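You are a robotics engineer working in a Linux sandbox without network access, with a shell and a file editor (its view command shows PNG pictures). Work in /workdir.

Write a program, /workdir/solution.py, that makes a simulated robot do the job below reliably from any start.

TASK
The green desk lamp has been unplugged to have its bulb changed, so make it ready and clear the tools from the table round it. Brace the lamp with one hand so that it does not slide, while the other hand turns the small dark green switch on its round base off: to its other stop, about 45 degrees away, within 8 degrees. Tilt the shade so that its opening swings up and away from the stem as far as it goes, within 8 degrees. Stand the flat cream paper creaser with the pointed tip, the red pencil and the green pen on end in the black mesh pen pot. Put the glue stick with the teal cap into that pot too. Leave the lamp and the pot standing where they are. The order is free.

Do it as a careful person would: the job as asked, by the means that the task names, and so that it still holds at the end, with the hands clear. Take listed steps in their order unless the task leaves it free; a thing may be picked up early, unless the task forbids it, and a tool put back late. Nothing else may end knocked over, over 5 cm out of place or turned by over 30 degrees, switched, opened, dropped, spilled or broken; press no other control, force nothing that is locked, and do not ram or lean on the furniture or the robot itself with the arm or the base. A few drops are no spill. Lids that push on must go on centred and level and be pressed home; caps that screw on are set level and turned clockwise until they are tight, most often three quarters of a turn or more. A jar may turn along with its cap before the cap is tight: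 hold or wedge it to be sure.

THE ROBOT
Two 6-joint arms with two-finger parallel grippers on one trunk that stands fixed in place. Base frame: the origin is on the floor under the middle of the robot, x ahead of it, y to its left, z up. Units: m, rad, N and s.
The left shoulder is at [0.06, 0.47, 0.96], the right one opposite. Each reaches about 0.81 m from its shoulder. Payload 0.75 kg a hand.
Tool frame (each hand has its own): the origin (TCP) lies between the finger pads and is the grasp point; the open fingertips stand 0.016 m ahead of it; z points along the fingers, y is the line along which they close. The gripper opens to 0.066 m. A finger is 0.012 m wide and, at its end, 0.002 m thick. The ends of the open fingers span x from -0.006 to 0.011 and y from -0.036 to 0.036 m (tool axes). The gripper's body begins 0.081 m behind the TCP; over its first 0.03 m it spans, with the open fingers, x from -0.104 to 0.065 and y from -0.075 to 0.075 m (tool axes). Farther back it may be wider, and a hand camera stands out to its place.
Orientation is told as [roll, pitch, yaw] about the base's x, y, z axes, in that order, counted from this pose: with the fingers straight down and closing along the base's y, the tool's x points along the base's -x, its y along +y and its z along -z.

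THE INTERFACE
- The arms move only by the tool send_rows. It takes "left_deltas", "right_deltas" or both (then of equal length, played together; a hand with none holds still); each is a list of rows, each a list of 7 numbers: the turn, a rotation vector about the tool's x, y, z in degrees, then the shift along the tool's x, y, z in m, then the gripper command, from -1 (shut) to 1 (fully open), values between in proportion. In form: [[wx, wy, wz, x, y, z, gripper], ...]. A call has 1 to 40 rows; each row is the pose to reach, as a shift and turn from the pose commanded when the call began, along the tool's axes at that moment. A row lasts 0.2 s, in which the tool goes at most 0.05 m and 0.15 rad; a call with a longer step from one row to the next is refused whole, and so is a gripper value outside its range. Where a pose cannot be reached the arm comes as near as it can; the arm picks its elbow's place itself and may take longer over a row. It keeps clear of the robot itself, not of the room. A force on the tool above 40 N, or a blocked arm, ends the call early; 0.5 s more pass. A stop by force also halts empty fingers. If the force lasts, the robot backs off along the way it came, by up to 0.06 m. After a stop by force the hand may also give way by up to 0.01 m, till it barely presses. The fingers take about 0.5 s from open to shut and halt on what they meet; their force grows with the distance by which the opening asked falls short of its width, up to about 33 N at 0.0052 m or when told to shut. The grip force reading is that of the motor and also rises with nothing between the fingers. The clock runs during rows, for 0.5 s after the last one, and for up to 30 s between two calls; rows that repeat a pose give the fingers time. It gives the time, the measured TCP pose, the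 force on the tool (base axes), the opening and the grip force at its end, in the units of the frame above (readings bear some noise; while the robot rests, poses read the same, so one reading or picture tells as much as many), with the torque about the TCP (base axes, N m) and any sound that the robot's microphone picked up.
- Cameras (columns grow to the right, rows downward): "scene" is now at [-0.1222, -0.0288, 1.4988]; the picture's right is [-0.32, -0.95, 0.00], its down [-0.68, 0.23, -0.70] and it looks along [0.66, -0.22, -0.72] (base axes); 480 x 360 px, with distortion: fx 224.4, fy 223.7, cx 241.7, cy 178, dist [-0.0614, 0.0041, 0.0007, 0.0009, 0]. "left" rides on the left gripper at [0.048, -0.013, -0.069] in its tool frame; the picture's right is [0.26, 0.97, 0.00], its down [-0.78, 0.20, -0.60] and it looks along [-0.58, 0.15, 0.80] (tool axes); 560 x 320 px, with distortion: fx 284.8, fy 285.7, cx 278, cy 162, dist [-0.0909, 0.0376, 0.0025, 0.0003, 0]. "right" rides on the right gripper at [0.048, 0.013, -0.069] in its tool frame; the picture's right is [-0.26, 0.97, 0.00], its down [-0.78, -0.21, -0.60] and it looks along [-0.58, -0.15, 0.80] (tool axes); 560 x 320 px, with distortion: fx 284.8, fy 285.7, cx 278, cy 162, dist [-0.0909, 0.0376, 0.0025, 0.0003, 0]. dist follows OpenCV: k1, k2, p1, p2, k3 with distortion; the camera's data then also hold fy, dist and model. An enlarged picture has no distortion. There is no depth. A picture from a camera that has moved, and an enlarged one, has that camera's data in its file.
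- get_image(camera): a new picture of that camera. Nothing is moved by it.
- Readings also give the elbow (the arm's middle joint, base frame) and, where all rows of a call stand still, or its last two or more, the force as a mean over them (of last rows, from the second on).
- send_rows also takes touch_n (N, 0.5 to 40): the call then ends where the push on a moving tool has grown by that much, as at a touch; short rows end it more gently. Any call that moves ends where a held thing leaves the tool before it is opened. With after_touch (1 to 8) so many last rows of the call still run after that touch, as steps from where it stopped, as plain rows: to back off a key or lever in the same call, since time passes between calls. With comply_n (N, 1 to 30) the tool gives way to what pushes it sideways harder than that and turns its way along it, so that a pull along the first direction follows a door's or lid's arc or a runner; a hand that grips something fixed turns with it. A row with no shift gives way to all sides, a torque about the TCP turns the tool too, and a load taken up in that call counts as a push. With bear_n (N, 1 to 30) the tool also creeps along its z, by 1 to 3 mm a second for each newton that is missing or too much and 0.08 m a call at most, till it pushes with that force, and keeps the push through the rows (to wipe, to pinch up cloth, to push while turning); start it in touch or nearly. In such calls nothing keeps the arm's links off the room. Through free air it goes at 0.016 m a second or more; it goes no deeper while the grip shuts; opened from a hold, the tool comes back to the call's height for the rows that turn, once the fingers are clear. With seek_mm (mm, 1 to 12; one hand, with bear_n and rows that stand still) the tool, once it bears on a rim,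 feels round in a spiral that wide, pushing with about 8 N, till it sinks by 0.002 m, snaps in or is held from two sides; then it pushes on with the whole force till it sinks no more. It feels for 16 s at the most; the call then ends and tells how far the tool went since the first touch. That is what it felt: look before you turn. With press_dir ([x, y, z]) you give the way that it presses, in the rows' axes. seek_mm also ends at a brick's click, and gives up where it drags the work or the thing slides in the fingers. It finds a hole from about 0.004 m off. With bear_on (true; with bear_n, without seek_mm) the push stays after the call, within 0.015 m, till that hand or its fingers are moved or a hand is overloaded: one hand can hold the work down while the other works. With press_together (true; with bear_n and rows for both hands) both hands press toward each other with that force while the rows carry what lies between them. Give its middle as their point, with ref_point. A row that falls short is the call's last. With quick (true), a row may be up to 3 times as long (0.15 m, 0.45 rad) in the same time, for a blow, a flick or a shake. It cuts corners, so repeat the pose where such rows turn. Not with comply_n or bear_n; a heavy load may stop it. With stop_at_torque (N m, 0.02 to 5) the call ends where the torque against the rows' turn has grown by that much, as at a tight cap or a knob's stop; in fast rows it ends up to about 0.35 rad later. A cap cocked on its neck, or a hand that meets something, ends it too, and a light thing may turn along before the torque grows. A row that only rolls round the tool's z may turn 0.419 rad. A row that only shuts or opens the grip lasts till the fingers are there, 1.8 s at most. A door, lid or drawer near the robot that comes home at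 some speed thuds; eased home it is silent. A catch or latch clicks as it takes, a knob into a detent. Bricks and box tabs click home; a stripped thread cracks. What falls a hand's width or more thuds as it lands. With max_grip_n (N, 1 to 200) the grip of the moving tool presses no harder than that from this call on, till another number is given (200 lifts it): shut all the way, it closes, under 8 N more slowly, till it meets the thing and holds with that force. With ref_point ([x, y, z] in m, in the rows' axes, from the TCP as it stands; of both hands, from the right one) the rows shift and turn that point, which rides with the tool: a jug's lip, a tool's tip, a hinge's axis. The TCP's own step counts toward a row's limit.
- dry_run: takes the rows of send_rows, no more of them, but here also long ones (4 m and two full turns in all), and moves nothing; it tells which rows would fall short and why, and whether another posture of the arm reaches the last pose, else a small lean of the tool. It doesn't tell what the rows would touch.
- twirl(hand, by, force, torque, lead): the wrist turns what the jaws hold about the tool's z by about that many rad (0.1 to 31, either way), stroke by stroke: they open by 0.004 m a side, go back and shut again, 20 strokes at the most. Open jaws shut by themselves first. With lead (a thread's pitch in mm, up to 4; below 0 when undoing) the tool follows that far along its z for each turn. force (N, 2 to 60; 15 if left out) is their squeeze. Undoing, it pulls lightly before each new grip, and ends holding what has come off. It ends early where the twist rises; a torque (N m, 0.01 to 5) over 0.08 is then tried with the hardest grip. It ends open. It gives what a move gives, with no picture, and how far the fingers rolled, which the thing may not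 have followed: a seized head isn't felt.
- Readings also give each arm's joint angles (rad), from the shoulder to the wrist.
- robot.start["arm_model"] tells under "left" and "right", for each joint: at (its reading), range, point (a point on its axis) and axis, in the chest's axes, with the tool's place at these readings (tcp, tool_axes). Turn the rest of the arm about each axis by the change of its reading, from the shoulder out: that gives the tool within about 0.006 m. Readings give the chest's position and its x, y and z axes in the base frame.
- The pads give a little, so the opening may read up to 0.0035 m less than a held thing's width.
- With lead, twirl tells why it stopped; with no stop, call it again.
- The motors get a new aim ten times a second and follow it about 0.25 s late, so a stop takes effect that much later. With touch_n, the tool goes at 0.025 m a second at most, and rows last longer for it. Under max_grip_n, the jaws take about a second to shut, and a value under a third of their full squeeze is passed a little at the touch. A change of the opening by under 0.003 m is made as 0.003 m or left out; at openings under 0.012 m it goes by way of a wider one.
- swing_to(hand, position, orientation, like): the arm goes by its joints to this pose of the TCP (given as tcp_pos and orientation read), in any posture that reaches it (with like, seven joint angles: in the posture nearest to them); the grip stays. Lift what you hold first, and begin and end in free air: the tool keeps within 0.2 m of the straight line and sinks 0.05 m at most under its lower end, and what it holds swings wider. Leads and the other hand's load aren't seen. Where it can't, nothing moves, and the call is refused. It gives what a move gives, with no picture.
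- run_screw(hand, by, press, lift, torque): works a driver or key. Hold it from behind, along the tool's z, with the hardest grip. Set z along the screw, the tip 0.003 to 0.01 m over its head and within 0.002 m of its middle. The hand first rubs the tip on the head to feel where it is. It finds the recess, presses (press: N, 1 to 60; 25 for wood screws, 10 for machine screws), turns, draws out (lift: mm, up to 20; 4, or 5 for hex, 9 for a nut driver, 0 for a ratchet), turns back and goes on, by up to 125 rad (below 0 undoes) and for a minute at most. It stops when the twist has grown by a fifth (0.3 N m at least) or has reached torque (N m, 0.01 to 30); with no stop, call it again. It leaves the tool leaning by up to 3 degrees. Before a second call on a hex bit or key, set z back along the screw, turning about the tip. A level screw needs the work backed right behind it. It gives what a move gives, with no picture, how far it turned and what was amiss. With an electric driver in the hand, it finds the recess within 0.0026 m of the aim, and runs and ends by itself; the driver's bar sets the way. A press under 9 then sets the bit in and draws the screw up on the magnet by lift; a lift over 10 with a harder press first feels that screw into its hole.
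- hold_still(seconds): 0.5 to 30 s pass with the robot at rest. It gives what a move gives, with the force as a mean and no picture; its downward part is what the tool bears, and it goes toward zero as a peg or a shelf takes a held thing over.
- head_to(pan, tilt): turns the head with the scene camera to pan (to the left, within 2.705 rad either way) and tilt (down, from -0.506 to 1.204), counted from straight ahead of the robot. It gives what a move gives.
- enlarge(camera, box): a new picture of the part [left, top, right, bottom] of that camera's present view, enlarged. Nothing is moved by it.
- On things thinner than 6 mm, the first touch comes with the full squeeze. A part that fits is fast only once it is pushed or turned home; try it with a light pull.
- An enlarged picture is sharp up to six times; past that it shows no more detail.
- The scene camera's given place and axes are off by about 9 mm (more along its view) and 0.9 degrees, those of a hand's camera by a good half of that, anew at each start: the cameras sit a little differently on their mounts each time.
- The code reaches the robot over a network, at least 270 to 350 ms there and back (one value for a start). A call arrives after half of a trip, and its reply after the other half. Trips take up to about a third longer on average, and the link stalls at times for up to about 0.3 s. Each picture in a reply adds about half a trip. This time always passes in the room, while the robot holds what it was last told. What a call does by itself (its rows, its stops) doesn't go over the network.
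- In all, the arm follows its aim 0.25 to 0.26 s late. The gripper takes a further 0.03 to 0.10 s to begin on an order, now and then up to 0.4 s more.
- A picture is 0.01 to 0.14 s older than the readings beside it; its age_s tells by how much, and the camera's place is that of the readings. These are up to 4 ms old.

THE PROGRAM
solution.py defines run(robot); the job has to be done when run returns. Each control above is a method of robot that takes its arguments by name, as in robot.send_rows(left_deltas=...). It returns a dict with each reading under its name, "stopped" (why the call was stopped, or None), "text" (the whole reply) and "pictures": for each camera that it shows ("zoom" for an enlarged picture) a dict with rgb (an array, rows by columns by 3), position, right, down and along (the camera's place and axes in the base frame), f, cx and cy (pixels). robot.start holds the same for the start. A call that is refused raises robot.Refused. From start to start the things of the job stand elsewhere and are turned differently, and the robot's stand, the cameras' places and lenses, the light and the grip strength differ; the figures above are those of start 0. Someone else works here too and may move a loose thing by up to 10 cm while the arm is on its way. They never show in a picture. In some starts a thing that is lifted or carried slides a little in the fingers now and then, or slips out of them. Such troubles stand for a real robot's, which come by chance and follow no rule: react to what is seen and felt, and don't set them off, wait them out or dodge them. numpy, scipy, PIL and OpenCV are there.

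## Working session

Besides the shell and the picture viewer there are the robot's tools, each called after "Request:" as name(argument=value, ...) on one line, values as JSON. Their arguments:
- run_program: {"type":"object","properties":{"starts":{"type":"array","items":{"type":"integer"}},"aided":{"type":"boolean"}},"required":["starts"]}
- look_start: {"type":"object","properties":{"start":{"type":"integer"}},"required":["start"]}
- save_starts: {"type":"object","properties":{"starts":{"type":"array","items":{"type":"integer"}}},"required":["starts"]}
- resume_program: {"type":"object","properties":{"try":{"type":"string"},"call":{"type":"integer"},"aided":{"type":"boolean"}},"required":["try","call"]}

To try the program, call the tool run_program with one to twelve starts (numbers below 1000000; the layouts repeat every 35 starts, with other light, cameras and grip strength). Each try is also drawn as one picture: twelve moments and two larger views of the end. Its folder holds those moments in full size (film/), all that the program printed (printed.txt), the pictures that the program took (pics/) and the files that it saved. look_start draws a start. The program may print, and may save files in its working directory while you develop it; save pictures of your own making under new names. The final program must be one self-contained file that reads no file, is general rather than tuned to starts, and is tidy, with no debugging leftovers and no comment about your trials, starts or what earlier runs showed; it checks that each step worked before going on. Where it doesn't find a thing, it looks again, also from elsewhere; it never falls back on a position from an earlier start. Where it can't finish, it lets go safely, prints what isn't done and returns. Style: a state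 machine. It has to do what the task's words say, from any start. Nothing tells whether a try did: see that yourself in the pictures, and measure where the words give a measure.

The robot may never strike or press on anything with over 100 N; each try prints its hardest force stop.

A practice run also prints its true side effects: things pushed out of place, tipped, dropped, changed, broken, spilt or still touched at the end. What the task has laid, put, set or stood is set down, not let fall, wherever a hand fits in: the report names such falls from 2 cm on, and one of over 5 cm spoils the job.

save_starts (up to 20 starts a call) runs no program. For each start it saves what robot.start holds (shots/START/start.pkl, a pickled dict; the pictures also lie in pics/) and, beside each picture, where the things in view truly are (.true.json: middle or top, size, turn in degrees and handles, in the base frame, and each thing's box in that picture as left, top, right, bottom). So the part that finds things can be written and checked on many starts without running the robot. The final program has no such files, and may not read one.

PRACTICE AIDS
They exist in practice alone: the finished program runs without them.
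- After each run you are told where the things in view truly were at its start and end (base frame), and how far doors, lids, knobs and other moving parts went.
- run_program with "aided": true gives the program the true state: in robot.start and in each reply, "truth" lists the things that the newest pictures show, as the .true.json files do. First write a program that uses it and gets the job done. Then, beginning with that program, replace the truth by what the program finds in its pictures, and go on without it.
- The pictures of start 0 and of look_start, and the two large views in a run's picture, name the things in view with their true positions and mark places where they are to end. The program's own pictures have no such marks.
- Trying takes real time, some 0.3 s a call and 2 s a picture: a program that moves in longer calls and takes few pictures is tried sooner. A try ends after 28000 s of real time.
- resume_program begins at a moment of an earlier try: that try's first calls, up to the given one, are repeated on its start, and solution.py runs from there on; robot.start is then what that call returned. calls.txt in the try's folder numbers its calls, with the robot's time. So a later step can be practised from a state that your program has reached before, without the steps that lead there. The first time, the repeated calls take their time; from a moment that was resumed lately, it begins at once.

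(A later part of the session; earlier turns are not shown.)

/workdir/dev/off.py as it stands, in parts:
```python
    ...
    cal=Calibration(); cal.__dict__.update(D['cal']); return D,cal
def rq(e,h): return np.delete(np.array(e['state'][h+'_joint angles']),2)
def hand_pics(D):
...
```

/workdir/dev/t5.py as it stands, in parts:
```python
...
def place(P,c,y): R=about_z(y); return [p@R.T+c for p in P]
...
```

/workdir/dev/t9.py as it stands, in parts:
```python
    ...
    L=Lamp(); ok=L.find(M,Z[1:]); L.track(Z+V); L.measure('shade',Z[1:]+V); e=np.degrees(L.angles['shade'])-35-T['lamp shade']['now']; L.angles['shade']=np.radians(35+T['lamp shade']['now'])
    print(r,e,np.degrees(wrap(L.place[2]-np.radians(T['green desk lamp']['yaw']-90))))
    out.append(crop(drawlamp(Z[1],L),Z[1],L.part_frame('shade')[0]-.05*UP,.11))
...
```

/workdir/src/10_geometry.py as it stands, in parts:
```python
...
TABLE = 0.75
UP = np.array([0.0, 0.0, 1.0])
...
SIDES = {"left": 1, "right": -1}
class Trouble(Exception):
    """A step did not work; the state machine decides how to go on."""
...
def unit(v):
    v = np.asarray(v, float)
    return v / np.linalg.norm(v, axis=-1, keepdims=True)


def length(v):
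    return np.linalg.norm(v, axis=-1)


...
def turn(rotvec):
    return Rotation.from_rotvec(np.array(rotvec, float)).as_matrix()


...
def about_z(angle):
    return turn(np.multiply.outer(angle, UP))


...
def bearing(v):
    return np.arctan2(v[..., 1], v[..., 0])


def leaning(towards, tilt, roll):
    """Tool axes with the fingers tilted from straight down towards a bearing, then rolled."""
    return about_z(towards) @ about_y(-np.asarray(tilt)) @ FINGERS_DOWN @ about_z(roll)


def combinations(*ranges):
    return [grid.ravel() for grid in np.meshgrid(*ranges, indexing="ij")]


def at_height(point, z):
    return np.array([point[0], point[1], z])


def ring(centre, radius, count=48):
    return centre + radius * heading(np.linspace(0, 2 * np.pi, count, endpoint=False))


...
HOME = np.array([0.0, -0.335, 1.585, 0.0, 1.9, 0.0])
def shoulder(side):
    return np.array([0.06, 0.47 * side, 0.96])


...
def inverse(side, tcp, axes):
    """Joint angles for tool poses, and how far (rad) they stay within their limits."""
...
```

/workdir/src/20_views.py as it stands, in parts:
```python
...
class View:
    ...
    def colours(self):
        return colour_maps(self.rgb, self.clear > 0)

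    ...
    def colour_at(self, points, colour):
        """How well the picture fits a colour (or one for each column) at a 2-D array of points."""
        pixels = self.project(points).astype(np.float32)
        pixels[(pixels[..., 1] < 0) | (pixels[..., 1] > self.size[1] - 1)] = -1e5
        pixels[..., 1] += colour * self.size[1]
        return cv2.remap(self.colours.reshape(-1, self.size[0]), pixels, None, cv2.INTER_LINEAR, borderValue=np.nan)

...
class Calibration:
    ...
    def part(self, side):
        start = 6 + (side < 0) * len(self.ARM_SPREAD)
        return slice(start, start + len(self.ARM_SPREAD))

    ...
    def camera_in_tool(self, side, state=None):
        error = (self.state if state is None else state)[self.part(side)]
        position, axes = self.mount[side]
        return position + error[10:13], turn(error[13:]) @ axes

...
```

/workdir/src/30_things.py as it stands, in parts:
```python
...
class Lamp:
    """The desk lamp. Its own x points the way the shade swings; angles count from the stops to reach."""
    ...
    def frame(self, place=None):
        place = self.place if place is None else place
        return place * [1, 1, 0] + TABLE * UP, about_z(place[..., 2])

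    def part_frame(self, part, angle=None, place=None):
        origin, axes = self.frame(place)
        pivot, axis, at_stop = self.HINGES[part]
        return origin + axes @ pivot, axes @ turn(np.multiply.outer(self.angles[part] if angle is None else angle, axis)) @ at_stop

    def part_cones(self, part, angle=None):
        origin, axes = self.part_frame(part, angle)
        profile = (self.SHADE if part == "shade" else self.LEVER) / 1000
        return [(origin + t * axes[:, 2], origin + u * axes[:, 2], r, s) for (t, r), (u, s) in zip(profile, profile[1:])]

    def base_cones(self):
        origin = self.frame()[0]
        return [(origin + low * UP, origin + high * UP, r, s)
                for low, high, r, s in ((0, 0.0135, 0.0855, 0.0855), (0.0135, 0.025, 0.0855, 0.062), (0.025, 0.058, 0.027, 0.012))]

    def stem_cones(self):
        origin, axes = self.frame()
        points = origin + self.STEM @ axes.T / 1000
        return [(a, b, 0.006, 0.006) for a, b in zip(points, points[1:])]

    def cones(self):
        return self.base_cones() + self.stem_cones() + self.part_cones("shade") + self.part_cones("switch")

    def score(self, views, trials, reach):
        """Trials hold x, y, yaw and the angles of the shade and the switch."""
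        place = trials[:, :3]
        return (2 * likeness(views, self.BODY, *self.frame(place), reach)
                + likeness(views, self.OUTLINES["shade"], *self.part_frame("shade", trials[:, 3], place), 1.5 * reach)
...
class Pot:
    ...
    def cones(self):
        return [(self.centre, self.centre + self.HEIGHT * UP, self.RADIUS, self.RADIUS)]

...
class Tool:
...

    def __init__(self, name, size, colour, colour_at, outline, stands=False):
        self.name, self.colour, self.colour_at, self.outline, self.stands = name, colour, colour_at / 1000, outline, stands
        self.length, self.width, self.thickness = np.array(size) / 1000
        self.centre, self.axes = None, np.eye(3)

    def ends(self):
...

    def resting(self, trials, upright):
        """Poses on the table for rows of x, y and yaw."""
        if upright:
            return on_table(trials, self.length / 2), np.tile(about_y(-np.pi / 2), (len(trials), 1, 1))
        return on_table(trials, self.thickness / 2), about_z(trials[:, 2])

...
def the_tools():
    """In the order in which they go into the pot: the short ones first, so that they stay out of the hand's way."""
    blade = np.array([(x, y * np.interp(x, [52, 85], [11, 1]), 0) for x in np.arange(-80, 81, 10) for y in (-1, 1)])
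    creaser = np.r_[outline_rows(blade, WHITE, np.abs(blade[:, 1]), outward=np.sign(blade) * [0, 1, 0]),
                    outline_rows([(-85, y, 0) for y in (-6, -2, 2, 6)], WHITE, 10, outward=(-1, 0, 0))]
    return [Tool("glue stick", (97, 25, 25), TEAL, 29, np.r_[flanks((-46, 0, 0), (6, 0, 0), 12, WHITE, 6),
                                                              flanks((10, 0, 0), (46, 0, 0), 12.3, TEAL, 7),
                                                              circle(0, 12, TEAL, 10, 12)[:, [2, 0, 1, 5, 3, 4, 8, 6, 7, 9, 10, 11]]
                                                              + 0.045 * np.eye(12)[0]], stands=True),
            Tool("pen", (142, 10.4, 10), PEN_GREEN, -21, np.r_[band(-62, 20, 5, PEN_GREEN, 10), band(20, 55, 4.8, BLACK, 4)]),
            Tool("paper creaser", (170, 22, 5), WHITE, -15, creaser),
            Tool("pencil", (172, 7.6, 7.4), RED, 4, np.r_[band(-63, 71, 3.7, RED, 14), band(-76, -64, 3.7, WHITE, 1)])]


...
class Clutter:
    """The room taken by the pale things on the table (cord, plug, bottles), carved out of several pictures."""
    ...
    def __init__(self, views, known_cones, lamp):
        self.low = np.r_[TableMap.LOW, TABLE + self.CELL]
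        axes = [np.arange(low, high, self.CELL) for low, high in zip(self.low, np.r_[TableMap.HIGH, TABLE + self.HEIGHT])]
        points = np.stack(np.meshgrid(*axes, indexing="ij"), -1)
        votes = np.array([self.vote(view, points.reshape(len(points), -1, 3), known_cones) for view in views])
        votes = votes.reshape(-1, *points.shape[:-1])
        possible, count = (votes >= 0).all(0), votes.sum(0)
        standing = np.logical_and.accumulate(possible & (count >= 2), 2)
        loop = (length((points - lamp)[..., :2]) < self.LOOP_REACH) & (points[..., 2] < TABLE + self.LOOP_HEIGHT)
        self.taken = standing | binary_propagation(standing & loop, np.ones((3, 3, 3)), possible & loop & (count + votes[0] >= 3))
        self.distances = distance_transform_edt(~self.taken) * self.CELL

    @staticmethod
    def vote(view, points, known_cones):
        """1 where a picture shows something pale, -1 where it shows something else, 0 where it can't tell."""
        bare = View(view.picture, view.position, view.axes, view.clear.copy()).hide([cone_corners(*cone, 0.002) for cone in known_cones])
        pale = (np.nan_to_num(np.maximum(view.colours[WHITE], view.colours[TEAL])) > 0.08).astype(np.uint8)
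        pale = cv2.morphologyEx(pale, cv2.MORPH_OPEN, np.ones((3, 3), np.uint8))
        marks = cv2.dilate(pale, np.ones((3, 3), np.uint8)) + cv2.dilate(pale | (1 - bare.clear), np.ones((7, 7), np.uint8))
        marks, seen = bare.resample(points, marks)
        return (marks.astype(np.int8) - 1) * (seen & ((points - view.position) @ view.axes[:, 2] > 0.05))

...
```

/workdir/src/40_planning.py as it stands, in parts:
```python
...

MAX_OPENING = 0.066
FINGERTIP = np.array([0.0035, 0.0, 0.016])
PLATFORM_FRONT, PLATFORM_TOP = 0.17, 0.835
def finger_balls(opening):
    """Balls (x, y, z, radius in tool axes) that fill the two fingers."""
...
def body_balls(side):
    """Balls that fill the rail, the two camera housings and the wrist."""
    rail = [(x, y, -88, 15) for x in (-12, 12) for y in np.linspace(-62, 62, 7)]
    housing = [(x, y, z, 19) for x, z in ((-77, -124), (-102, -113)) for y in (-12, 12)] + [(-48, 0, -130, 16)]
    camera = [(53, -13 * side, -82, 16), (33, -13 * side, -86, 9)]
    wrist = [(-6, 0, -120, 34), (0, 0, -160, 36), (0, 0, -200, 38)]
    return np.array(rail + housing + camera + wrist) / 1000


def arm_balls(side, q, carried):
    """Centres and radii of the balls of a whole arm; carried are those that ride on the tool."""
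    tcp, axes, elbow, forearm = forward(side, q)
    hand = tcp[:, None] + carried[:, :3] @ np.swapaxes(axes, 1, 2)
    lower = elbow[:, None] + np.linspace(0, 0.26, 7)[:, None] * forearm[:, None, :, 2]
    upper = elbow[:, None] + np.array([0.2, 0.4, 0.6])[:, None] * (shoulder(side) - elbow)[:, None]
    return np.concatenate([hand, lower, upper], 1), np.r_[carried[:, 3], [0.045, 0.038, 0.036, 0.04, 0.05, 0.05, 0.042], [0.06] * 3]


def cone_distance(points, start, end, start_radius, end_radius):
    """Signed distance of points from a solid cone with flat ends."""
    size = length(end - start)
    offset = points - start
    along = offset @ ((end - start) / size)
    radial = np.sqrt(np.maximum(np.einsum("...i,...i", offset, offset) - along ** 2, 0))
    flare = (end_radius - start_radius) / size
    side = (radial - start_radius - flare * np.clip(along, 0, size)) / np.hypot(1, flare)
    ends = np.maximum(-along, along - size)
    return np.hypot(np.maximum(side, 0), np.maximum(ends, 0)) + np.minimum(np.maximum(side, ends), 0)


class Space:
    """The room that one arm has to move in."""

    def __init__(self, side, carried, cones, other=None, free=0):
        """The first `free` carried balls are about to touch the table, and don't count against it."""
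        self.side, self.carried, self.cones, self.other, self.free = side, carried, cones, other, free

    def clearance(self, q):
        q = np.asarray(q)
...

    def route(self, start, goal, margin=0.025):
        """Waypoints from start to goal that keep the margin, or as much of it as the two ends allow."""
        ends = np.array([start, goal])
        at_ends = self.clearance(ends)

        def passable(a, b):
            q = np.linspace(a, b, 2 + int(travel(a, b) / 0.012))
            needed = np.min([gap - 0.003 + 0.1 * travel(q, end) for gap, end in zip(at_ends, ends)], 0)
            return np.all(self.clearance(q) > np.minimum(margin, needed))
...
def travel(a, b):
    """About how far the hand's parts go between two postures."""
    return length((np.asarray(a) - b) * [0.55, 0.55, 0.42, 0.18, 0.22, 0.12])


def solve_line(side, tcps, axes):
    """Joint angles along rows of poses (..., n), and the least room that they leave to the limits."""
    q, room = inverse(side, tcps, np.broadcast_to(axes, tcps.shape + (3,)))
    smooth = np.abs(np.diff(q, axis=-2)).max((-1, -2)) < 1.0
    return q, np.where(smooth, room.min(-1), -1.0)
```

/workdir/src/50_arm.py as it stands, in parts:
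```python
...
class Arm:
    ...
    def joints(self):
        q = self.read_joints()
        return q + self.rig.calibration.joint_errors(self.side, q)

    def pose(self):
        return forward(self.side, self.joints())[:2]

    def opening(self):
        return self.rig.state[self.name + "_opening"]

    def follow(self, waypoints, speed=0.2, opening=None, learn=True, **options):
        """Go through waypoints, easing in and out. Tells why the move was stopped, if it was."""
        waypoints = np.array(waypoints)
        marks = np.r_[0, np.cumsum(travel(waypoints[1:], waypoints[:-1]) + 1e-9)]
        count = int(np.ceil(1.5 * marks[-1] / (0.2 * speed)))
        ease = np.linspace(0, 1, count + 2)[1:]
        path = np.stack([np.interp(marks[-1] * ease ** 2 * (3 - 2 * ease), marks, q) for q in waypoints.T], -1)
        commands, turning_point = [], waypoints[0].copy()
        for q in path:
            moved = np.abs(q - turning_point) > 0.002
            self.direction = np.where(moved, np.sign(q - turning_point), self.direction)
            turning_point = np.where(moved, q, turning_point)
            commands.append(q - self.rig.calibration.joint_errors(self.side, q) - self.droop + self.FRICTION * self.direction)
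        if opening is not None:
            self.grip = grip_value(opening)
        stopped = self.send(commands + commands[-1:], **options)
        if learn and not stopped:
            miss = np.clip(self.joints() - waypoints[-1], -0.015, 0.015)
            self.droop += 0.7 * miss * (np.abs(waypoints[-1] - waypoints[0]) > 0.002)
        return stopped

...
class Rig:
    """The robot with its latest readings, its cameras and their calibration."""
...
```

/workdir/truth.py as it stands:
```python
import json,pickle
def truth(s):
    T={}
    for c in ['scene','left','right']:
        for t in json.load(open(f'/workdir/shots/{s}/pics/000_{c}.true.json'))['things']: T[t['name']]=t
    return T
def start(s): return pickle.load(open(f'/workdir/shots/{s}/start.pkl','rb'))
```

View /workdir/v/a.png

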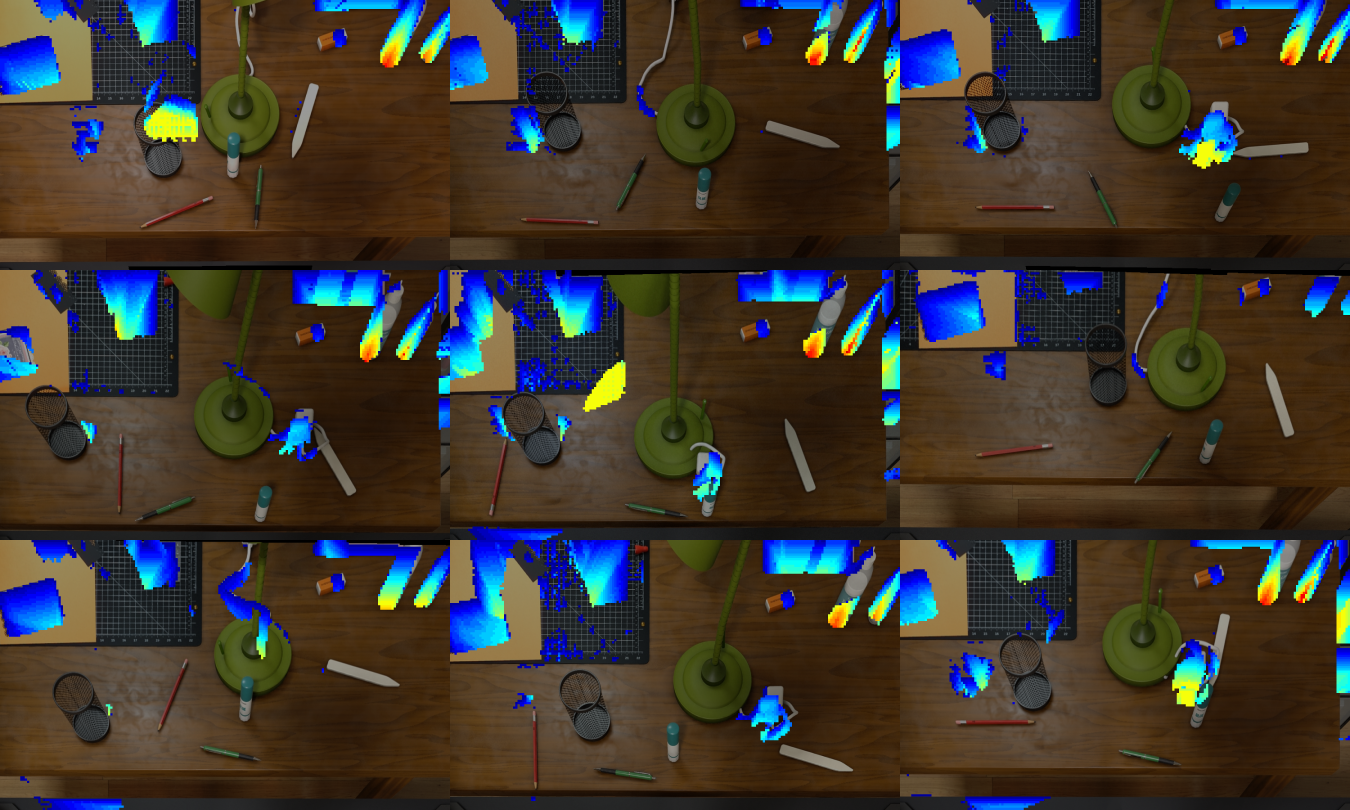

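```bash
cd /workdir; python3 - <<'EOF'
s=open('src/30_things.py').read()
s=s.replace('''        pale = (np.nan_to_num(np.maximum(view.colours[WHITE], view.colours[TEAL])) > 0.08).astype(np.uint8)
        pale = cv2.morphologyEx(pale, cv2.MORPH_OPEN, np.ones((3, 3), np.uint8))
''','''        pale = (np.nan_to_num(np.maximum(view.colours[WHITE], view.colours[TEAL])) > least).astype(np.uint8)
        pale = cv2.morphologyEx(pale, cv2.MORPH_OPEN, np.ones((3, 3), np.uint8))
''').replace("def vote(view, points, known_cones):","def vote(view, points, known_cones, least):")
s=s.replace("known_cones) for view in views])","known_cones, 0.08 if k else 0.3) for k, view in enumerate(views)])")
s=s.replace('''    def cones(self):
        return [(self.centre, self.centre + self.HEIGHT * UP, self.RADIUS, self.RADIUS)]
''','''    def cones(self):
        return [(self.centre, self.centre + self.HEIGHT * UP, self.RADIUS, self.RADIUS)]

    def wall_distance(self, points):
        offset = points - self.centre
        return np.hypot(length(offset[..., :2]) - self.RADIUS + 0.002, np.maximum(offset[..., 2] - self.HEIGHT + 0.002, 0)) - 0.002
''')
s=s.replace('''    def __init__(self, name, size, colour, colour_at, outline, stands=False):
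        self.name, self.colour, self.colour_at, self.outline, self.stands = name, colour, colour_at / 1000, outline, stands
        self.length, self.width, self.thickness = np.array(size) / 1000
        self.centre, self.axes = None, np.eye(3)
''','''    def __init__(self, name, size, holds, colour, colour_at, outline, stands=False):
        """Sizes in mm. It can be gripped at the holds along it; its main colour is centred on colour_at."""
        self.name, self.colour, self.colour_at, self.outline, self.stands = name, colour, colour_at / 1000, outline, stands
        (self.length, self.width, self.thickness), self.holds = np.array(size) / 1000, np.array(holds) / 1000
        self.centre, self.axes = None, np.eye(3)
''')
s=s.replace('''    def resting(self, trials, upright):''','''    def balls(self, centre, axes):
        reach = self.length / 2 - self.width / 2
        return np.c_[centre + np.outer(np.linspace(-reach, reach, 10), axes[:, 0]), np.full(10, self.width / 2)]

    def resting(self, trials, upright):''')
s=s.replace('(97, 25, 25), TEAL','(97, 25, 25), (-35, 36), TEAL').replace('(142, 10.4, 10), PEN_GREEN','(142, 10.4, 10), (-48, -38, 36, 46), PEN_GREEN').replace('(170, 22, 5), WHITE','(170, 22, 5), (-60, -45, 42), WHITE').replace('(172, 7.6, 7.4), RED','(172, 7.6, 7.4), (-56, -42, 42, 58), RED')
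open('src/30_things.py','w').write(s)

s=open('src/40_planning.py').read()
a=s.index("class Space:"); b=s.index("    def route(")
s=s[:a]+'''def solids(cones):
    """Distance functions of cones."""
    return [partial(cone_distance, *cone) for cone in cones]


def table_distance(points):
    return points[..., 2] - TABLE


def platform_distance(points):
    return np.maximum(points[..., 0] - PLATFORM_FRONT, points[..., 2] - PLATFORM_TOP)


def balls_distance(centres, radii, points):
    squares = (points ** 2).sum(-1)[..., None] - 2 * points @ centres.T + (centres ** 2).sum(-1)
    return (np.sqrt(np.maximum(squares, 0)) - radii).min(-1)


class Space:
    """The room that one arm has to move in.

    Obstacles, targets and doubts are distance functions. The working balls among the carried
    ones may touch the targets; doubts are kept clear of where that can be done.
    """

    def __init__(self, side, carried, obstacles, targets, doubts, working):
        self.side, self.carried, self.obstacles, self.targets, self.doubts = side, carried, obstacles, targets, doubts
        self.working = np.flatnonzero(working)

    def clearance(self, q):
        q = np.asarray(q)
        flat = q.reshape(-1, 6)
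        gaps = [self.batch(flat[k:k + 400]) for k in range(0, len(flat), 400)]
        return np.concatenate(gaps or [np.zeros(0)]).reshape(q.shape[:-1])

    def batch(self, q):
        centres, radii = arm_balls(self.side, q, self.carried)

        def nearest(distances):
            return np.min([distance(centres) for distance in distances] + [np.ones(centres.shape[:2])], 0) - radii

        target, doubt = nearest(self.targets), nearest(self.doubts)
        target[:, self.working] = 1.0
        hand = len(self.carried)
        own = length(centres[:, :hand] - shoulder(self.side) + 0.04 * UP) - radii[:hand] - 0.11
        doubt = np.maximum(doubt, LEAST_GAP + 0.001 + 0.02 * doubt)
        return np.minimum(np.min([nearest(self.obstacles), target, doubt], (0, 2)), own.min(-1))

'''+s[b:]
s=s.replace("def cone_distance(points, start, end, start_radius, end_radius):","def cone_distance(start, end, start_radius, end_radius, points):")
s=s.replace("MAX_OPENING = 0.066\n","MAX_OPENING, LEAST_GAP = 0.066, 0.002\n")
s=s.replace('''    """Balls that fill the rail, the two camera housings and the wrist."""''','''    """Balls that cover the rail, the two camera housings and the wrist with a little to spare."""''')
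s=s.replace("return np.array(rail + housing + camera + wrist) / 1000","return (np.array(rail + housing + camera + wrist) + [0, 0, 0, 3]) / 1000")
s=s.replace("[0.045, 0.038, 0.036, 0.04, 0.05, 0.05, 0.042], [0.06] * 3]","[0.05, 0.043, 0.041, 0.045, 0.055, 0.055, 0.047], [0.065] * 3]")
s+='''

def merit(room, gap):
    """How good a way is, from the room to the joints' limits and the gap to the surroundings."""
    good = (room > 0.02) & (gap > LEAST_GAP)
    return np.where(good, np.sqrt(np.clip(room / 0.3, 0, 1)) + 2 * np.sqrt(np.clip((gap - LEAST_GAP) / 0.018, 0, 1)), -np.inf)


def judge(side, tcps, axes, spaces, bonus=0.0, most=1500):
    """Joint angles and merit of many ways, each a few poses (ways, poses, 3) with a space for each pose."""
    q, room = solve_line(side, tcps, axes)
    hope = merit(room, 1.0) + bonus
    alive = np.argsort(-hope)[:min(most, np.isfinite(hope).sum())]
    gap = np.zeros(len(q))
    gap[alive] = 1.0
    for k, space in reversed(list(enumerate(spaces))):
        gap[alive] = np.minimum(gap[alive], space.clearance(q[alive, k]))
        alive = alive[gap[alive] > LEAST_GAP]
    return q, merit(room, gap) + bonus
'''
open('src/40_planning.py','w').write(s)
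EOF
cat > src/60_plans.py <<'EOF'


# ---------------------------------------------------------------- planning the steps

ATTITUDES = np.r_[leaning(0.0, 0.0, np.radians(np.arange(0, 360, 15))),
                  leaning(*np.radians(combinations(np.arange(0, 360, 15), np.arange(15, 106, 15), np.arange(0, 360, 22.5))))]
# The shut fingers' ends, finely, for working out where they touch a thing.
PUSHER = np.array([(3.5 - 0.08 * depth + way * (3 - 0.09 * depth), 0, 16 - depth, 1.6 + 0.38 * depth)
                   for depth in np.arange(1.5, 28, 2.5) for way in (-1, 1)]) / 1000
# Where along the part to push, how far the aim may be off, how far to go past the stop,
# and pairs of an offset along the hinge and how far the fingers reach past the aim.
PUSHES = {"switch": (0.029, 0.0035, np.radians(8), [(0, 0.002), (0, 0.011)]),
          "shade": (0.085, 0.007, np.radians(1), [(offset, 0.002) for offset in (-0.03, -0.015, 0, 0.015, 0.03)])}
HOVER = 0.055


class Plan(SimpleNamespace):
    """A way for one arm: at least the arm, joint angles q of its main poses, and its merit."""


def best_plans(arm, q, merits, count=1, **more):
    """The best few ways that differ from each other."""
    order, plans = np.argsort(-merits)[:np.isfinite(merits).sum()], []
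    while len(order) and len(plans) < count:
        k = order[0]
        plans.append(Plan(arm=arm, q=q[k], merit=merits[k], **{name: values[k] for name, values in more.items()}))
        order = order[travel(q[order, -1], q[k, -1]) > 0.06]
    return plans


def best_of(plans, failure):
    if not plans:
        raise Trouble(failure)
    return max(plans, key=lambda plan: plan.merit)


class Desk:
    """What is known of the things on the table, and the plans that follow from it."""

    def __init__(self, rig):
        self.rig, self.arms = rig, list(rig.arms.values())
        self.lamp, self.pot, self.tools = Lamp(), Pot(), the_tools()
        self.clutter, self.front = None, 1.0

    def other(self, arm):
        return self.arms[1 - self.arms.index(arm)]

    def tool_cones(self, but=None):
        return [cone for tool in self.tools if tool is not but for cone in tool.cones()]

    def space(self, arm, opening=None, tool=None, grip=None, lamp=None, targets=(), touching=False):
        """The room for an arm. A tool is left out of it, and is carried if its pose in the grip is given.

        If touching, the fingertips and that tool may touch the table; they may always touch the targets.
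        """
        hand = hand_balls(arm.side, arm.opening() if opening is None else opening)
        carried = hand if grip is None else np.r_[hand, tool.balls(*grip)]
        obstacles = solids((self.lamp.cones() if lamp is None else lamp) + self.tool_cones(tool))
        obstacles += [self.pot.wall_distance, platform_distance, self.other(arm).distance()] + [table_distance] * (not touching)
        doubts = [self.clutter.distance if self.clutter else lambda points: points[..., 2] - TABLE - Clutter.HEIGHT]
        working = np.r_[hand[:, 2] > -0.015, np.ones(len(carried) - len(hand), bool)]
        return Space(arm.side, carried, obstacles, solids(targets) + [table_distance] * touching, doubts, working)

    def plan_look(self, arm, target, distance, direction):
        """A posture from which the hand's camera sees a point, about along a direction."""
        position, lens_axes = self.rig.calibration.camera_in_tool(arm.side)
        rays = ATTITUDES @ lens_axes @ unit([0.0, -0.2, 1])
        tcps = target - distance * rays - ATTITUDES @ position
        strain = travel(inverse(arm.side, tcps, ATTITUDES)[0], HOME)
        q, merits = judge(arm.side, tcps[:, None], ATTITUDES[:, None], [self.space(arm)], 5 * rays @ unit(direction) - strain, 400)
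        return best_of(best_plans(arm, q, merits), "there is no place to look from")

    # The lamp

    def brace_plans(self, arm):
        """Ways to take the stem between the fingers, low down."""
        origin, lamp_axes = self.lamp.frame()
        heights, towards, tilt, roll = combinations([0.08, 0.1, 0.125, 0.15, 0.18], np.radians(np.arange(0, 360, 12)),
                                                    np.radians([50, 60, 70, 80, 90]), [0, np.pi])
        stem = np.stack([np.interp(1000 * heights, Lamp.STEM[:, 2], column) for column in Lamp.STEM.T], -1) / 1000
        axes = leaning(towards, tilt, roll)
        tcps = origin + stem @ lamp_axes.T - axes @ [0.0035, 0, 0.002]
        tcps = np.stack([tcps - back * axes[..., 2] for back in (HOVER, HOVER / 2, 0)], 1)
        q, merits = judge(arm.side, tcps, axes[:, None], [self.space(arm, 0.045)] * 3, -6 * heights)
        return best_plans(arm, q, merits, 25, tcps=tcps, axes=axes)

    def touch_points(self, part, angle, axes, offsets, overlaps):
        """TCPs at which shut fingers, coming from behind, just touch a part at an angle; and the way they push."""
        pivot, part_axes = self.lamp.part_frame(part, angle)
        hinge = self.lamp.frame()[1] @ Lamp.HINGES[part][1]
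        way = unit(np.cross(part_axes[:, 2], hinge))
        aims = pivot + PUSHES[part][0] * part_axes[:, 2] + offsets @ [hinge, np.cross(hinge, way)]
        tcps = aims - axes @ FINGERTIP + overlaps[:, None] * axes[..., 2] - 0.08 * way
        tips, surfaces = PUSHER[:, :3] @ np.swapaxes(axes, 1, 2), solids(self.lamp.part_cones(part, angle))
        for _ in range(12):
            gap = np.min([surface(tcps[:, None] + tips) - PUSHER[:, 3] for surface in surfaces], (0, 2))
            tcps = tcps + gap[:, None] * way
        return tcps, way

    def push_path(self, part, axes, offsets, overlaps, count, past_stop):
        """TCPs from a hover to just behind a part, and on with it to its stop."""
        angles = np.linspace(self.lamp.angles[part], -past_stop, count)
        touches, ways = zip(*[self.touch_points(part, angle, axes, offsets, overlaps) for angle in angles])
        behind = touches[0] - 2 * PUSHES[part][1] * ways[0]
        return np.stack([behind - HOVER * axes[..., 2], behind, *touches], 1), angles

    def push_plans(self, arm, part):
        """Ways to push a part to its stop that forgive a small error of aim."""
        _, error, past_stop, aims = PUSHES[part]
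        pivot = self.lamp.part_frame(part)[0]
        attitudes = ATTITUDES[inverse(arm.side, pivot - PUSHES[part][0] * UP * (1 if part == "shade" else -1), ATTITUDES)[1] > -0.15]
        attitude, aim = combinations(np.arange(len(attitudes)), np.arange(len(aims)))
        axes, offsets, overlaps = attitudes[attitude], np.array(aims)[aim] * [1, 0], np.array(aims)[aim, 1]
        tcps, angles = self.push_path(part, axes, offsets, overlaps, 3, past_stop)
        rest = self.lamp.base_cones() + self.lamp.stem_cones() + self.lamp.part_cones("shade" if part == "switch" else "switch")
        spaces = [self.space(arm, 0.0, lamp=rest, targets=self.lamp.part_cones(part, angle)) for angle in np.r_[angles[[0, 0]], angles]]
        q, merits = judge(arm.side, tcps, axes[:, None], spaces, most=4000)
        alive = np.flatnonzero(np.isfinite(merits))
        slopes = []
        for k, angle in enumerate(angles):
            for miss in error * np.array([(1, 0), (-1, 0), (0, 1), (0, -1)]):
                moved, way = self.touch_points(part, angle, axes[alive], offsets[alive] + miss, overlaps[alive])
                slopes.append(np.abs((moved - tcps[alive, k + 2]) @ way) / error)
        merits[alive] -= np.where(np.max(slopes, 0) < 2, np.max(slopes, 0) + 2 * np.mean(slopes, 0), np.inf)
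        return best_plans(arm, q, merits, 25, axes=axes, offsets=offsets, overlaps=overlaps)

    def plan_braced_push(self, part):
        """A way for one arm to hold the lamp and one for the other to push the part."""
        pairs = []
        for arm in self.arms:
            holder = self.other(arm)
            pushes = self.push_plans(arm, part)
            for brace in self.brace_plans(holder) if pushes else []:
                centres, radii = arm_balls(holder.side, brace.q[-1:], hand_balls(holder.side, 0.012))
                for push in pushes:
                    balls = arm_balls(arm.side, push.q, hand_balls(arm.side, 0.0))
                    gap = (balls_distance(centres[0], radii, balls[0]) - balls[1]).min() - 0.012
                    if gap > LEAST_GAP:
                        pairs.append(Plan(brace=brace, push=push, merit=0.6 * brace.merit + push.merit + merit(1.0, gap)))
        return best_of(pairs, f"the hands can't get at the {part} together")

    # The tools

    def grasp_plans(self, arm, tool, centre, tool_axes, holds):
        """Ways to take a tool that rests at this pose: from a hover, down to it and up with it."""
        along = tool_axes[:, 0]
        if along[2] > 0.7:
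            towards, tilt, roll = combinations(np.radians(np.arange(0, 360, 15)), np.radians([0, 15, 30, 45]), [0, np.pi])
            hold, axes = np.full(len(tilt), tool.holds.max()), leaning(towards, tilt, roll)
            tcps = centre + hold[:, None] * along - axes @ [0.0035, 0, 0.008]
        else:
            hold, tilt, roll = combinations(holds, np.radians([-45, -30, -15, 0, 15, 30, 45]), [0, np.pi])
            axes = leaning(bearing(along), tilt, roll)
            corners = axes @ np.array([(-0.0015, 0, 0.016), (0.0085, 0, 0.016)]).T
            tcps = centre + hold[:, None] * along - corners.mean(2)
            tcps[:, 2] = TABLE + max(0.0, tool.thickness / 2 - 0.007) - corners[:, 2].min(1)
        tcps = np.stack([tcps - HOVER * axes[..., 2], tcps - HOVER / 2 * axes[..., 2], tcps, tcps + 0.03 * UP, tcps + 0.06 * UP], 1)
        reaching = self.space(arm, tool.width + 0.024, tool, touching=True)
        q, merits = judge(arm.side, tcps, axes[:, None], [reaching] * 3 + [self.space(arm, tool.width, tool)] * 2, -0.5 * np.abs(tilt))
        plans = [Plan(arm=arm, q=q[k], merit=merits[k], tcps=tcps[k], axes=axes[k], hold=hold[k], grip=relative(tcps[k, 2], axes[k], centre, tool_axes))
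                 for k in np.argsort(-merits)[:np.isfinite(merits).sum()]]
        return plans

    def insert_plans(self, arm, tool, grip):
        """Ways to lower a held tool into the pot, the end that is farther from the fingers first."""
        down = grip[1][:, 0] * np.sign((grip[0] - FINGERTIP) @ grip[1][:, 0])
        foot = grip[0] + tool.length / 2 * down
        spots_in_pot = np.r_[[np.zeros(3)], ring(0, 0.011, 6), ring(0, 0.021, 10)] + self.pot.centre + (Pot.FLOOR + 0.004) * UP
        leans = np.r_[[np.eye(3)], turn(ring(0, 0.2, 6))]
        spot, lean, spin = combinations(np.arange(len(spots_in_pot)), np.arange(len(leans)), np.radians(np.arange(0, 360, 15)))
        axes = leans[lean] @ about_z(spin) @ Rotation.align_vectors(-UP, down)[0].as_matrix()
        rises = np.array([Pot.HEIGHT + 0.022, 0.08, 0.04, 0])
        tcps = (spots_in_pot[spot] - axes @ foot)[:, None] + rises[:, None] * leans[lean][:, None, :, 2]
        tcps = np.concatenate([tcps, tcps[:, -1:], tcps[:, -1:] + 0.04 * unit(UP - axes[:, None, :, 2])], 1)
        sight = unit(tcps[:, 0] - self.rig.table.position)
        bonus = 0.7 * np.minimum(np.abs((sight * axes[..., 1]).sum(1)), 0.5) - 0.3 * (lean > 0)
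        if tool.stands:
            bonus += 45 * length((spots_in_pot[spot] - self.pot.centre)[:, :2])
        spaces = [self.space(arm, tool.width, tool, grip, touching=True)] * 4 + [self.space(arm, tool.width + 0.012, tool)] * 2
        q, merits = judge(arm.side, tcps, axes[:, None], spaces, bonus, 3000)
        return best_plans(arm, q, merits, tcps=tcps, axes=axes)

    def direct_plans(self, arm, tool, centre, tool_axes, known):
        """Grasps after which the same arm can put the tool into the pot; known keeps what has been worked out."""
        plans = []
        for grasp in self.grasp_plans(arm, tool, centre, tool_axes, tool.holds):
            key = arm.name, *np.round(np.r_[100 * grasp.grip[0], 10 * grasp.grip[1][:, 0]]).astype(int)
            if key not in known and grasp.merit + 4 > max([plan.merit for plan in plans], default=0):
                known[key] = self.insert_plans(arm, tool, grasp.grip)
            plans += [Plan(**dict(vars(grasp), merit=grasp.merit + insert.merit)) for insert in known.get(key, [])]
        return plans


def relative(origin, axes, point, point_axes):
    """A pose as seen from a frame."""
    return (point - origin) @ axes, axes.T @ point_axes
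EOF
python3 - <<'EOF'
s=open('/workdir/src/40_planning.py').read()
s=s.replace('''def arm_balls(side, q, carried):''','''def hand_balls(side, opening):
    return np.r_[finger_balls(opening), body_balls(side)]


def arm_balls(side, q, carried):''')
open('/workdir/src/40_planning.py','w').write(s)
s=open('/workdir/src/50_arm.py').read()
s=s.replace('''    def follow(self''','''    def balls(self):
        centres, radii = arm_balls(self.side, self.joints()[None], hand_balls(self.side, self.opening()))
        return centres[0], radii

    def distance(self):
        """The distance function of this arm as it stands, with a margin."""
        centres, radii = self.balls()
        return partial(balls_distance, centres, radii + 0.012)

    def follow(self''',1)
open('/workdir/src/50_arm.py','w').write('\n\n'+s.lstrip('\n'))
for f in('20_views','40_planning'):
    s=open(f'/workdir/src/{f}.py').read(); open(f'/workdir/src/{f}.py','w').write('\n\n'+s.lstrip('\n'))
s=open('/workdir/src/10_geometry.py').read()
s=s.replace("partial\n","partial\nfrom types import SimpleNamespace\n",1)
open('/workdir/src/10_geometry.py','w').write(s)
EOF
cat > dev/fake.py <<'EOF'
from off import *
import truth as TR
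def fake(s):
    T=TR.truth(s); robot=SimpleNamespace(start=TR.start(s)); rig=Rig(robot); rig.state=dict(rig.state)
    for h in SIDES: rig.state[h+'_joint angles']=list(np.insert(HOME,2,0))
    rig.table=SimpleNamespace(position=np.array([-.12,-.03,1.5]))
    d=Desk(rig); L=T['green desk lamp']; d.lamp.place=np.r_[L['centre'][:2],np.radians(L['yaw']-90)]
    d.pot.centre=at_height(T['pen pot']['centre'],TABLE); d.clutter=SimpleNamespace(distance=lambda p:np.ones(p.shape[:-1]))
    for t in d.tools:
        tt=T.get(t.name.replace('paper creaser','bone folder'))
        if tt is None: continue
        c,a=t.resting(np.array([[*tt['centre'][:2],np.radians(tt['yaw'])]]),t.stands); t.centre,t.axes=c[0],a[0]; d.front=min(d.front,t.centre[0])
    return d,T
def att(R): 
    z=R[:,2]; return f"az{np.degrees(bearing(z)):.0f} tilt{np.degrees(np.arccos(np.clip(-z[2],-1,1))):.0f}"
EOF
cat > dev/p1.py <<'EOF'
from fake import *
for s in map(int,sys.argv[1:]):
    d,T=fake(s); d.tools[0].centre=None; msg=f"{s} {d.lamp.place[:2]} yaw{T['green desk lamp']['yaw']:.0f}"
    for part in('switch','shade'):
        t=time.time()
        try: p=d.plan_braced_push(part); msg+=f" | {p.push.arm.name[0]} {p.push.merit:.1f} {att(p.push.axes)} br {p.brace.merit:.1f} {att(p.brace.axes)} tot {p.merit:.1f}"
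        except Trouble as e: msg+=' | NONE'
        msg+=f' t{time.time()-t:.0f}'; d.lamp.angles[part]=0
    print(msg,flush=True)
EOF
cd dev; export OMP_NUM_THREADS=1 OPENBLAS_NUM_THREADS=1; (python3 p1.py $(seq 0 2 14) > /tmp/a.txt 2>&1 & python3 p1.py $(seq 1 2 15) > /tmp/b.txt 2>&1; wait); cat /tmp/a.txt /tmp/b.txt
```

```text
Traceback (most recent call last):
  File "/workdir/dev/p1.py", line 6, in <module>
    try: p=d.plan_braced_push(part); msg+=f" | {p.push.arm.name[0]} {p.push.merit:.1f} {att(p.push.axes)} br {p.brace.merit:.1f} {att(p.brace.axes)} tot {p.merit:.1f}"
           ~~~~~~~~~~~~~~~~~~^^^^^^
  File "<string>", line 1242, in plan_braced_push
  File "<string>", line 1227, in push_plans
  File "<string>", line 939, in judge
  File "<string>", line 926, in solve_line
  File "<string>", line 106, in inverse
  File "<string>", line 47, in about_z
  File "<string>", line 35, in turn
  File "scipy/spatial/transform/_rotation.pyx", line 1280, in scipy.spatial.transform._rotation.Rotation.from_rotvec
ValueError: Expected `rot_vec` to have shape (3,) or (N, 3), got (1776, 5, 3)
Traceback (most recent call last):
  File "/workdir/dev/p1.py", line 6, in <module>
    try: p=d.plan_braced_push(part); msg+=f" | {p.push.arm.name[0]} {p.push.merit:.1f} {att(p.push.axes)} br {p.brace.merit:.1f} {att(p.brace.axes)} tot {p.merit:.1f}"
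           ~~~~~~~~~~~~~~~~~~^^^^^^
  File "<string>", line 1242, in plan_braced_push
  File "<string>", line 1227, in push_plans
  File "<string>", line 939, in judge
  File "<string>", line 926, in solve_line
  File "<string>", line 106, in inverse
  File "<string>", line 47, in about_z
  File "<string>", line 35, in turn
  File "scipy/spatial/transform/_rotation.pyx", line 1280, in scipy.spatial.transform._rotation.Rotation.from_rotvec
ValueError: Expected `rot_vec` to have shape (3,) or (N, 3), got (940, 5, 3)
```

```bash
cd /workdir; python3 - <<'EOF'
s=open('/workdir/src/10_geometry.py').read()
s=s.replace('''    return Rotation.from_rotvec(np.array(rotvec, float)).as_matrix()''','''    rotvec = np.array(rotvec, float)
    return Rotation.from_rotvec(rotvec.reshape(-1, 3)).as_matrix().reshape(rotvec.shape + (3,))''')
open('/workdir/src/10_geometry.py','w').write(s)
EOF
wc -l src/*; cd dev; export OMP_NUM_THREADS=1 OPENBLAS_NUM_THREADS=1; (python3 p1.py $(seq 0 2 14) > /tmp/a.txt 2>&1 & python3 p1.py $(seq 1 2 15) > /tmp/b.txt 2>&1; wait); cat /tmp/a.txt /tmp/b.txt
```

```text
  124 src/10_geometry.py
  324 src/20_views.py
  326 src/30_things.py
  171 src/40_planning.py
  161 src/50_arm.py
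  196 src/60_plans.py
 1302 total
0 [ 0.53 -0.03] yaw-90 | l 1.4 az-45 tilt15 br 2.3 az72 tilt70 tot 5.7 t1 | r 1.1 az105 tilt105 br 2.2 az-24 tilt60 tot 5.5 t2
2 [ 0.58 -0.03] yaw-90 | l 1.6 az-60 tilt30 br 2.2 az60 tilt70 tot 5.9 t1 | l 0.5 az-75 tilt105 br 2.2 az24 tilt70 tot 4.8 t2
4 [ 0.547 -0.035] yaw135 | r 1.7 az60 tilt60 br 2.1 az-60 tilt70 tot 6.0 t0 | l 2.0 az0 tilt105 br 2.3 az72 tilt70 tot 6.4 t2
6 [ 0.544 -0.055] yaw163 | r 1.0 az60 tilt45 br 2.0 az-24 tilt70 tot 4.3 t0 | r 2.0 az15 tilt105 br 2.0 az-72 tilt60 tot 6.2 t2
8 [0.531 0.005] yaw-176 | l 1.1 az-60 tilt60 br 2.0 az72 tilt70 tot 5.3 t0 | r 1.8 az30 tilt105 br 2.3 az-72 tilt60 tot 6.2 t2
10 [ 0.519 -0.068] yaw-147 | l 1.6 az-30 tilt45 br 2.3 az84 tilt60 tot 5.3 t1 | r 2.1 az75 tilt105 br 2.1 az-36 tilt70 tot 6.4 t2
12 [ 0.519 -0.074] yaw21 | r 2.1 az0 tilt60 br 2.1 az-72 tilt60 tot 6.3 t1 | r 0.7 az15 tilt90 br 2.1 az-72 tilt60 tot 4.9 t2
14 [ 0.464 -0.076] yaw6 | r 2.1 az-15 tilt60 br 2.2 az-84 tilt60 tot 6.4 t3 | r 0.7 az0 tilt90 br 2.3 az-72 tilt70 tot 5.0 t3
1 [ 0.469 -0.044] yaw-171 | l 1.2 az-75 tilt45 br 2.3 az96 tilt60 tot 5.5 t1 | r 1.8 az75 tilt105 br 2.3 az-72 tilt70 tot 6.2 t4
3 [ 0.506 -0.047] yaw-2 | l 2.1 az-30 tilt60 br 2.3 az84 tilt70 tot 6.5 t2 | r 0.6 az0 tilt90 br 2.2 az-72 tilt70 tot 5.0 t3
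5 [ 0.59  -0.047] yaw-5 | l 1.9 az-30 tilt60 br 2.1 az72 tilt60 tot 6.1 t1 | r 0.6 az0 tilt105 br 1.8 az-60 tilt70 tot 4.7 t2
7 [0.58 0.02] yaw-90 | l 1.6 az0 tilt30 br 1.8 az72 tilt70 tot 5.4 t1 | l 0.6 az-75 tilt105 br 2.0 az60 tilt70 tot 4.9 t2
9 [ 0.53 -0.03] yaw-90 | l 2.0 az-60 tilt30 br 2.3 az72 tilt70 tot 6.4 t1 | r 1.1 az105 tilt105 br 2.2 az-24 tilt60 tot 5.5 t2
11 [ 0.463 -0.016] yaw175 | l 1.5 az-75 tilt45 br 2.3 az96 tilt60 tot 5.4 t1 | r 2.1 az30 tilt105 br 2.3 az-84 tilt70 tot 6.5 t4
13 [0.48 0.02] yaw-90 | l 2.2 az-105 tilt30 br 2.3 az24 tilt70 tot 6.6 t2 | r 1.4 az105 tilt105 br 2.3 az-12 tilt70 tot 5.8 t3
15 [ 0.412 -0.003] yaw105 | r 2.3 az60 tilt60 br 2.3 az-96 tilt70 tot 6.7 t1 | l 2.0 az-30 tilt105 br 2.3 az84 tilt70 tot 6.4 t4
```

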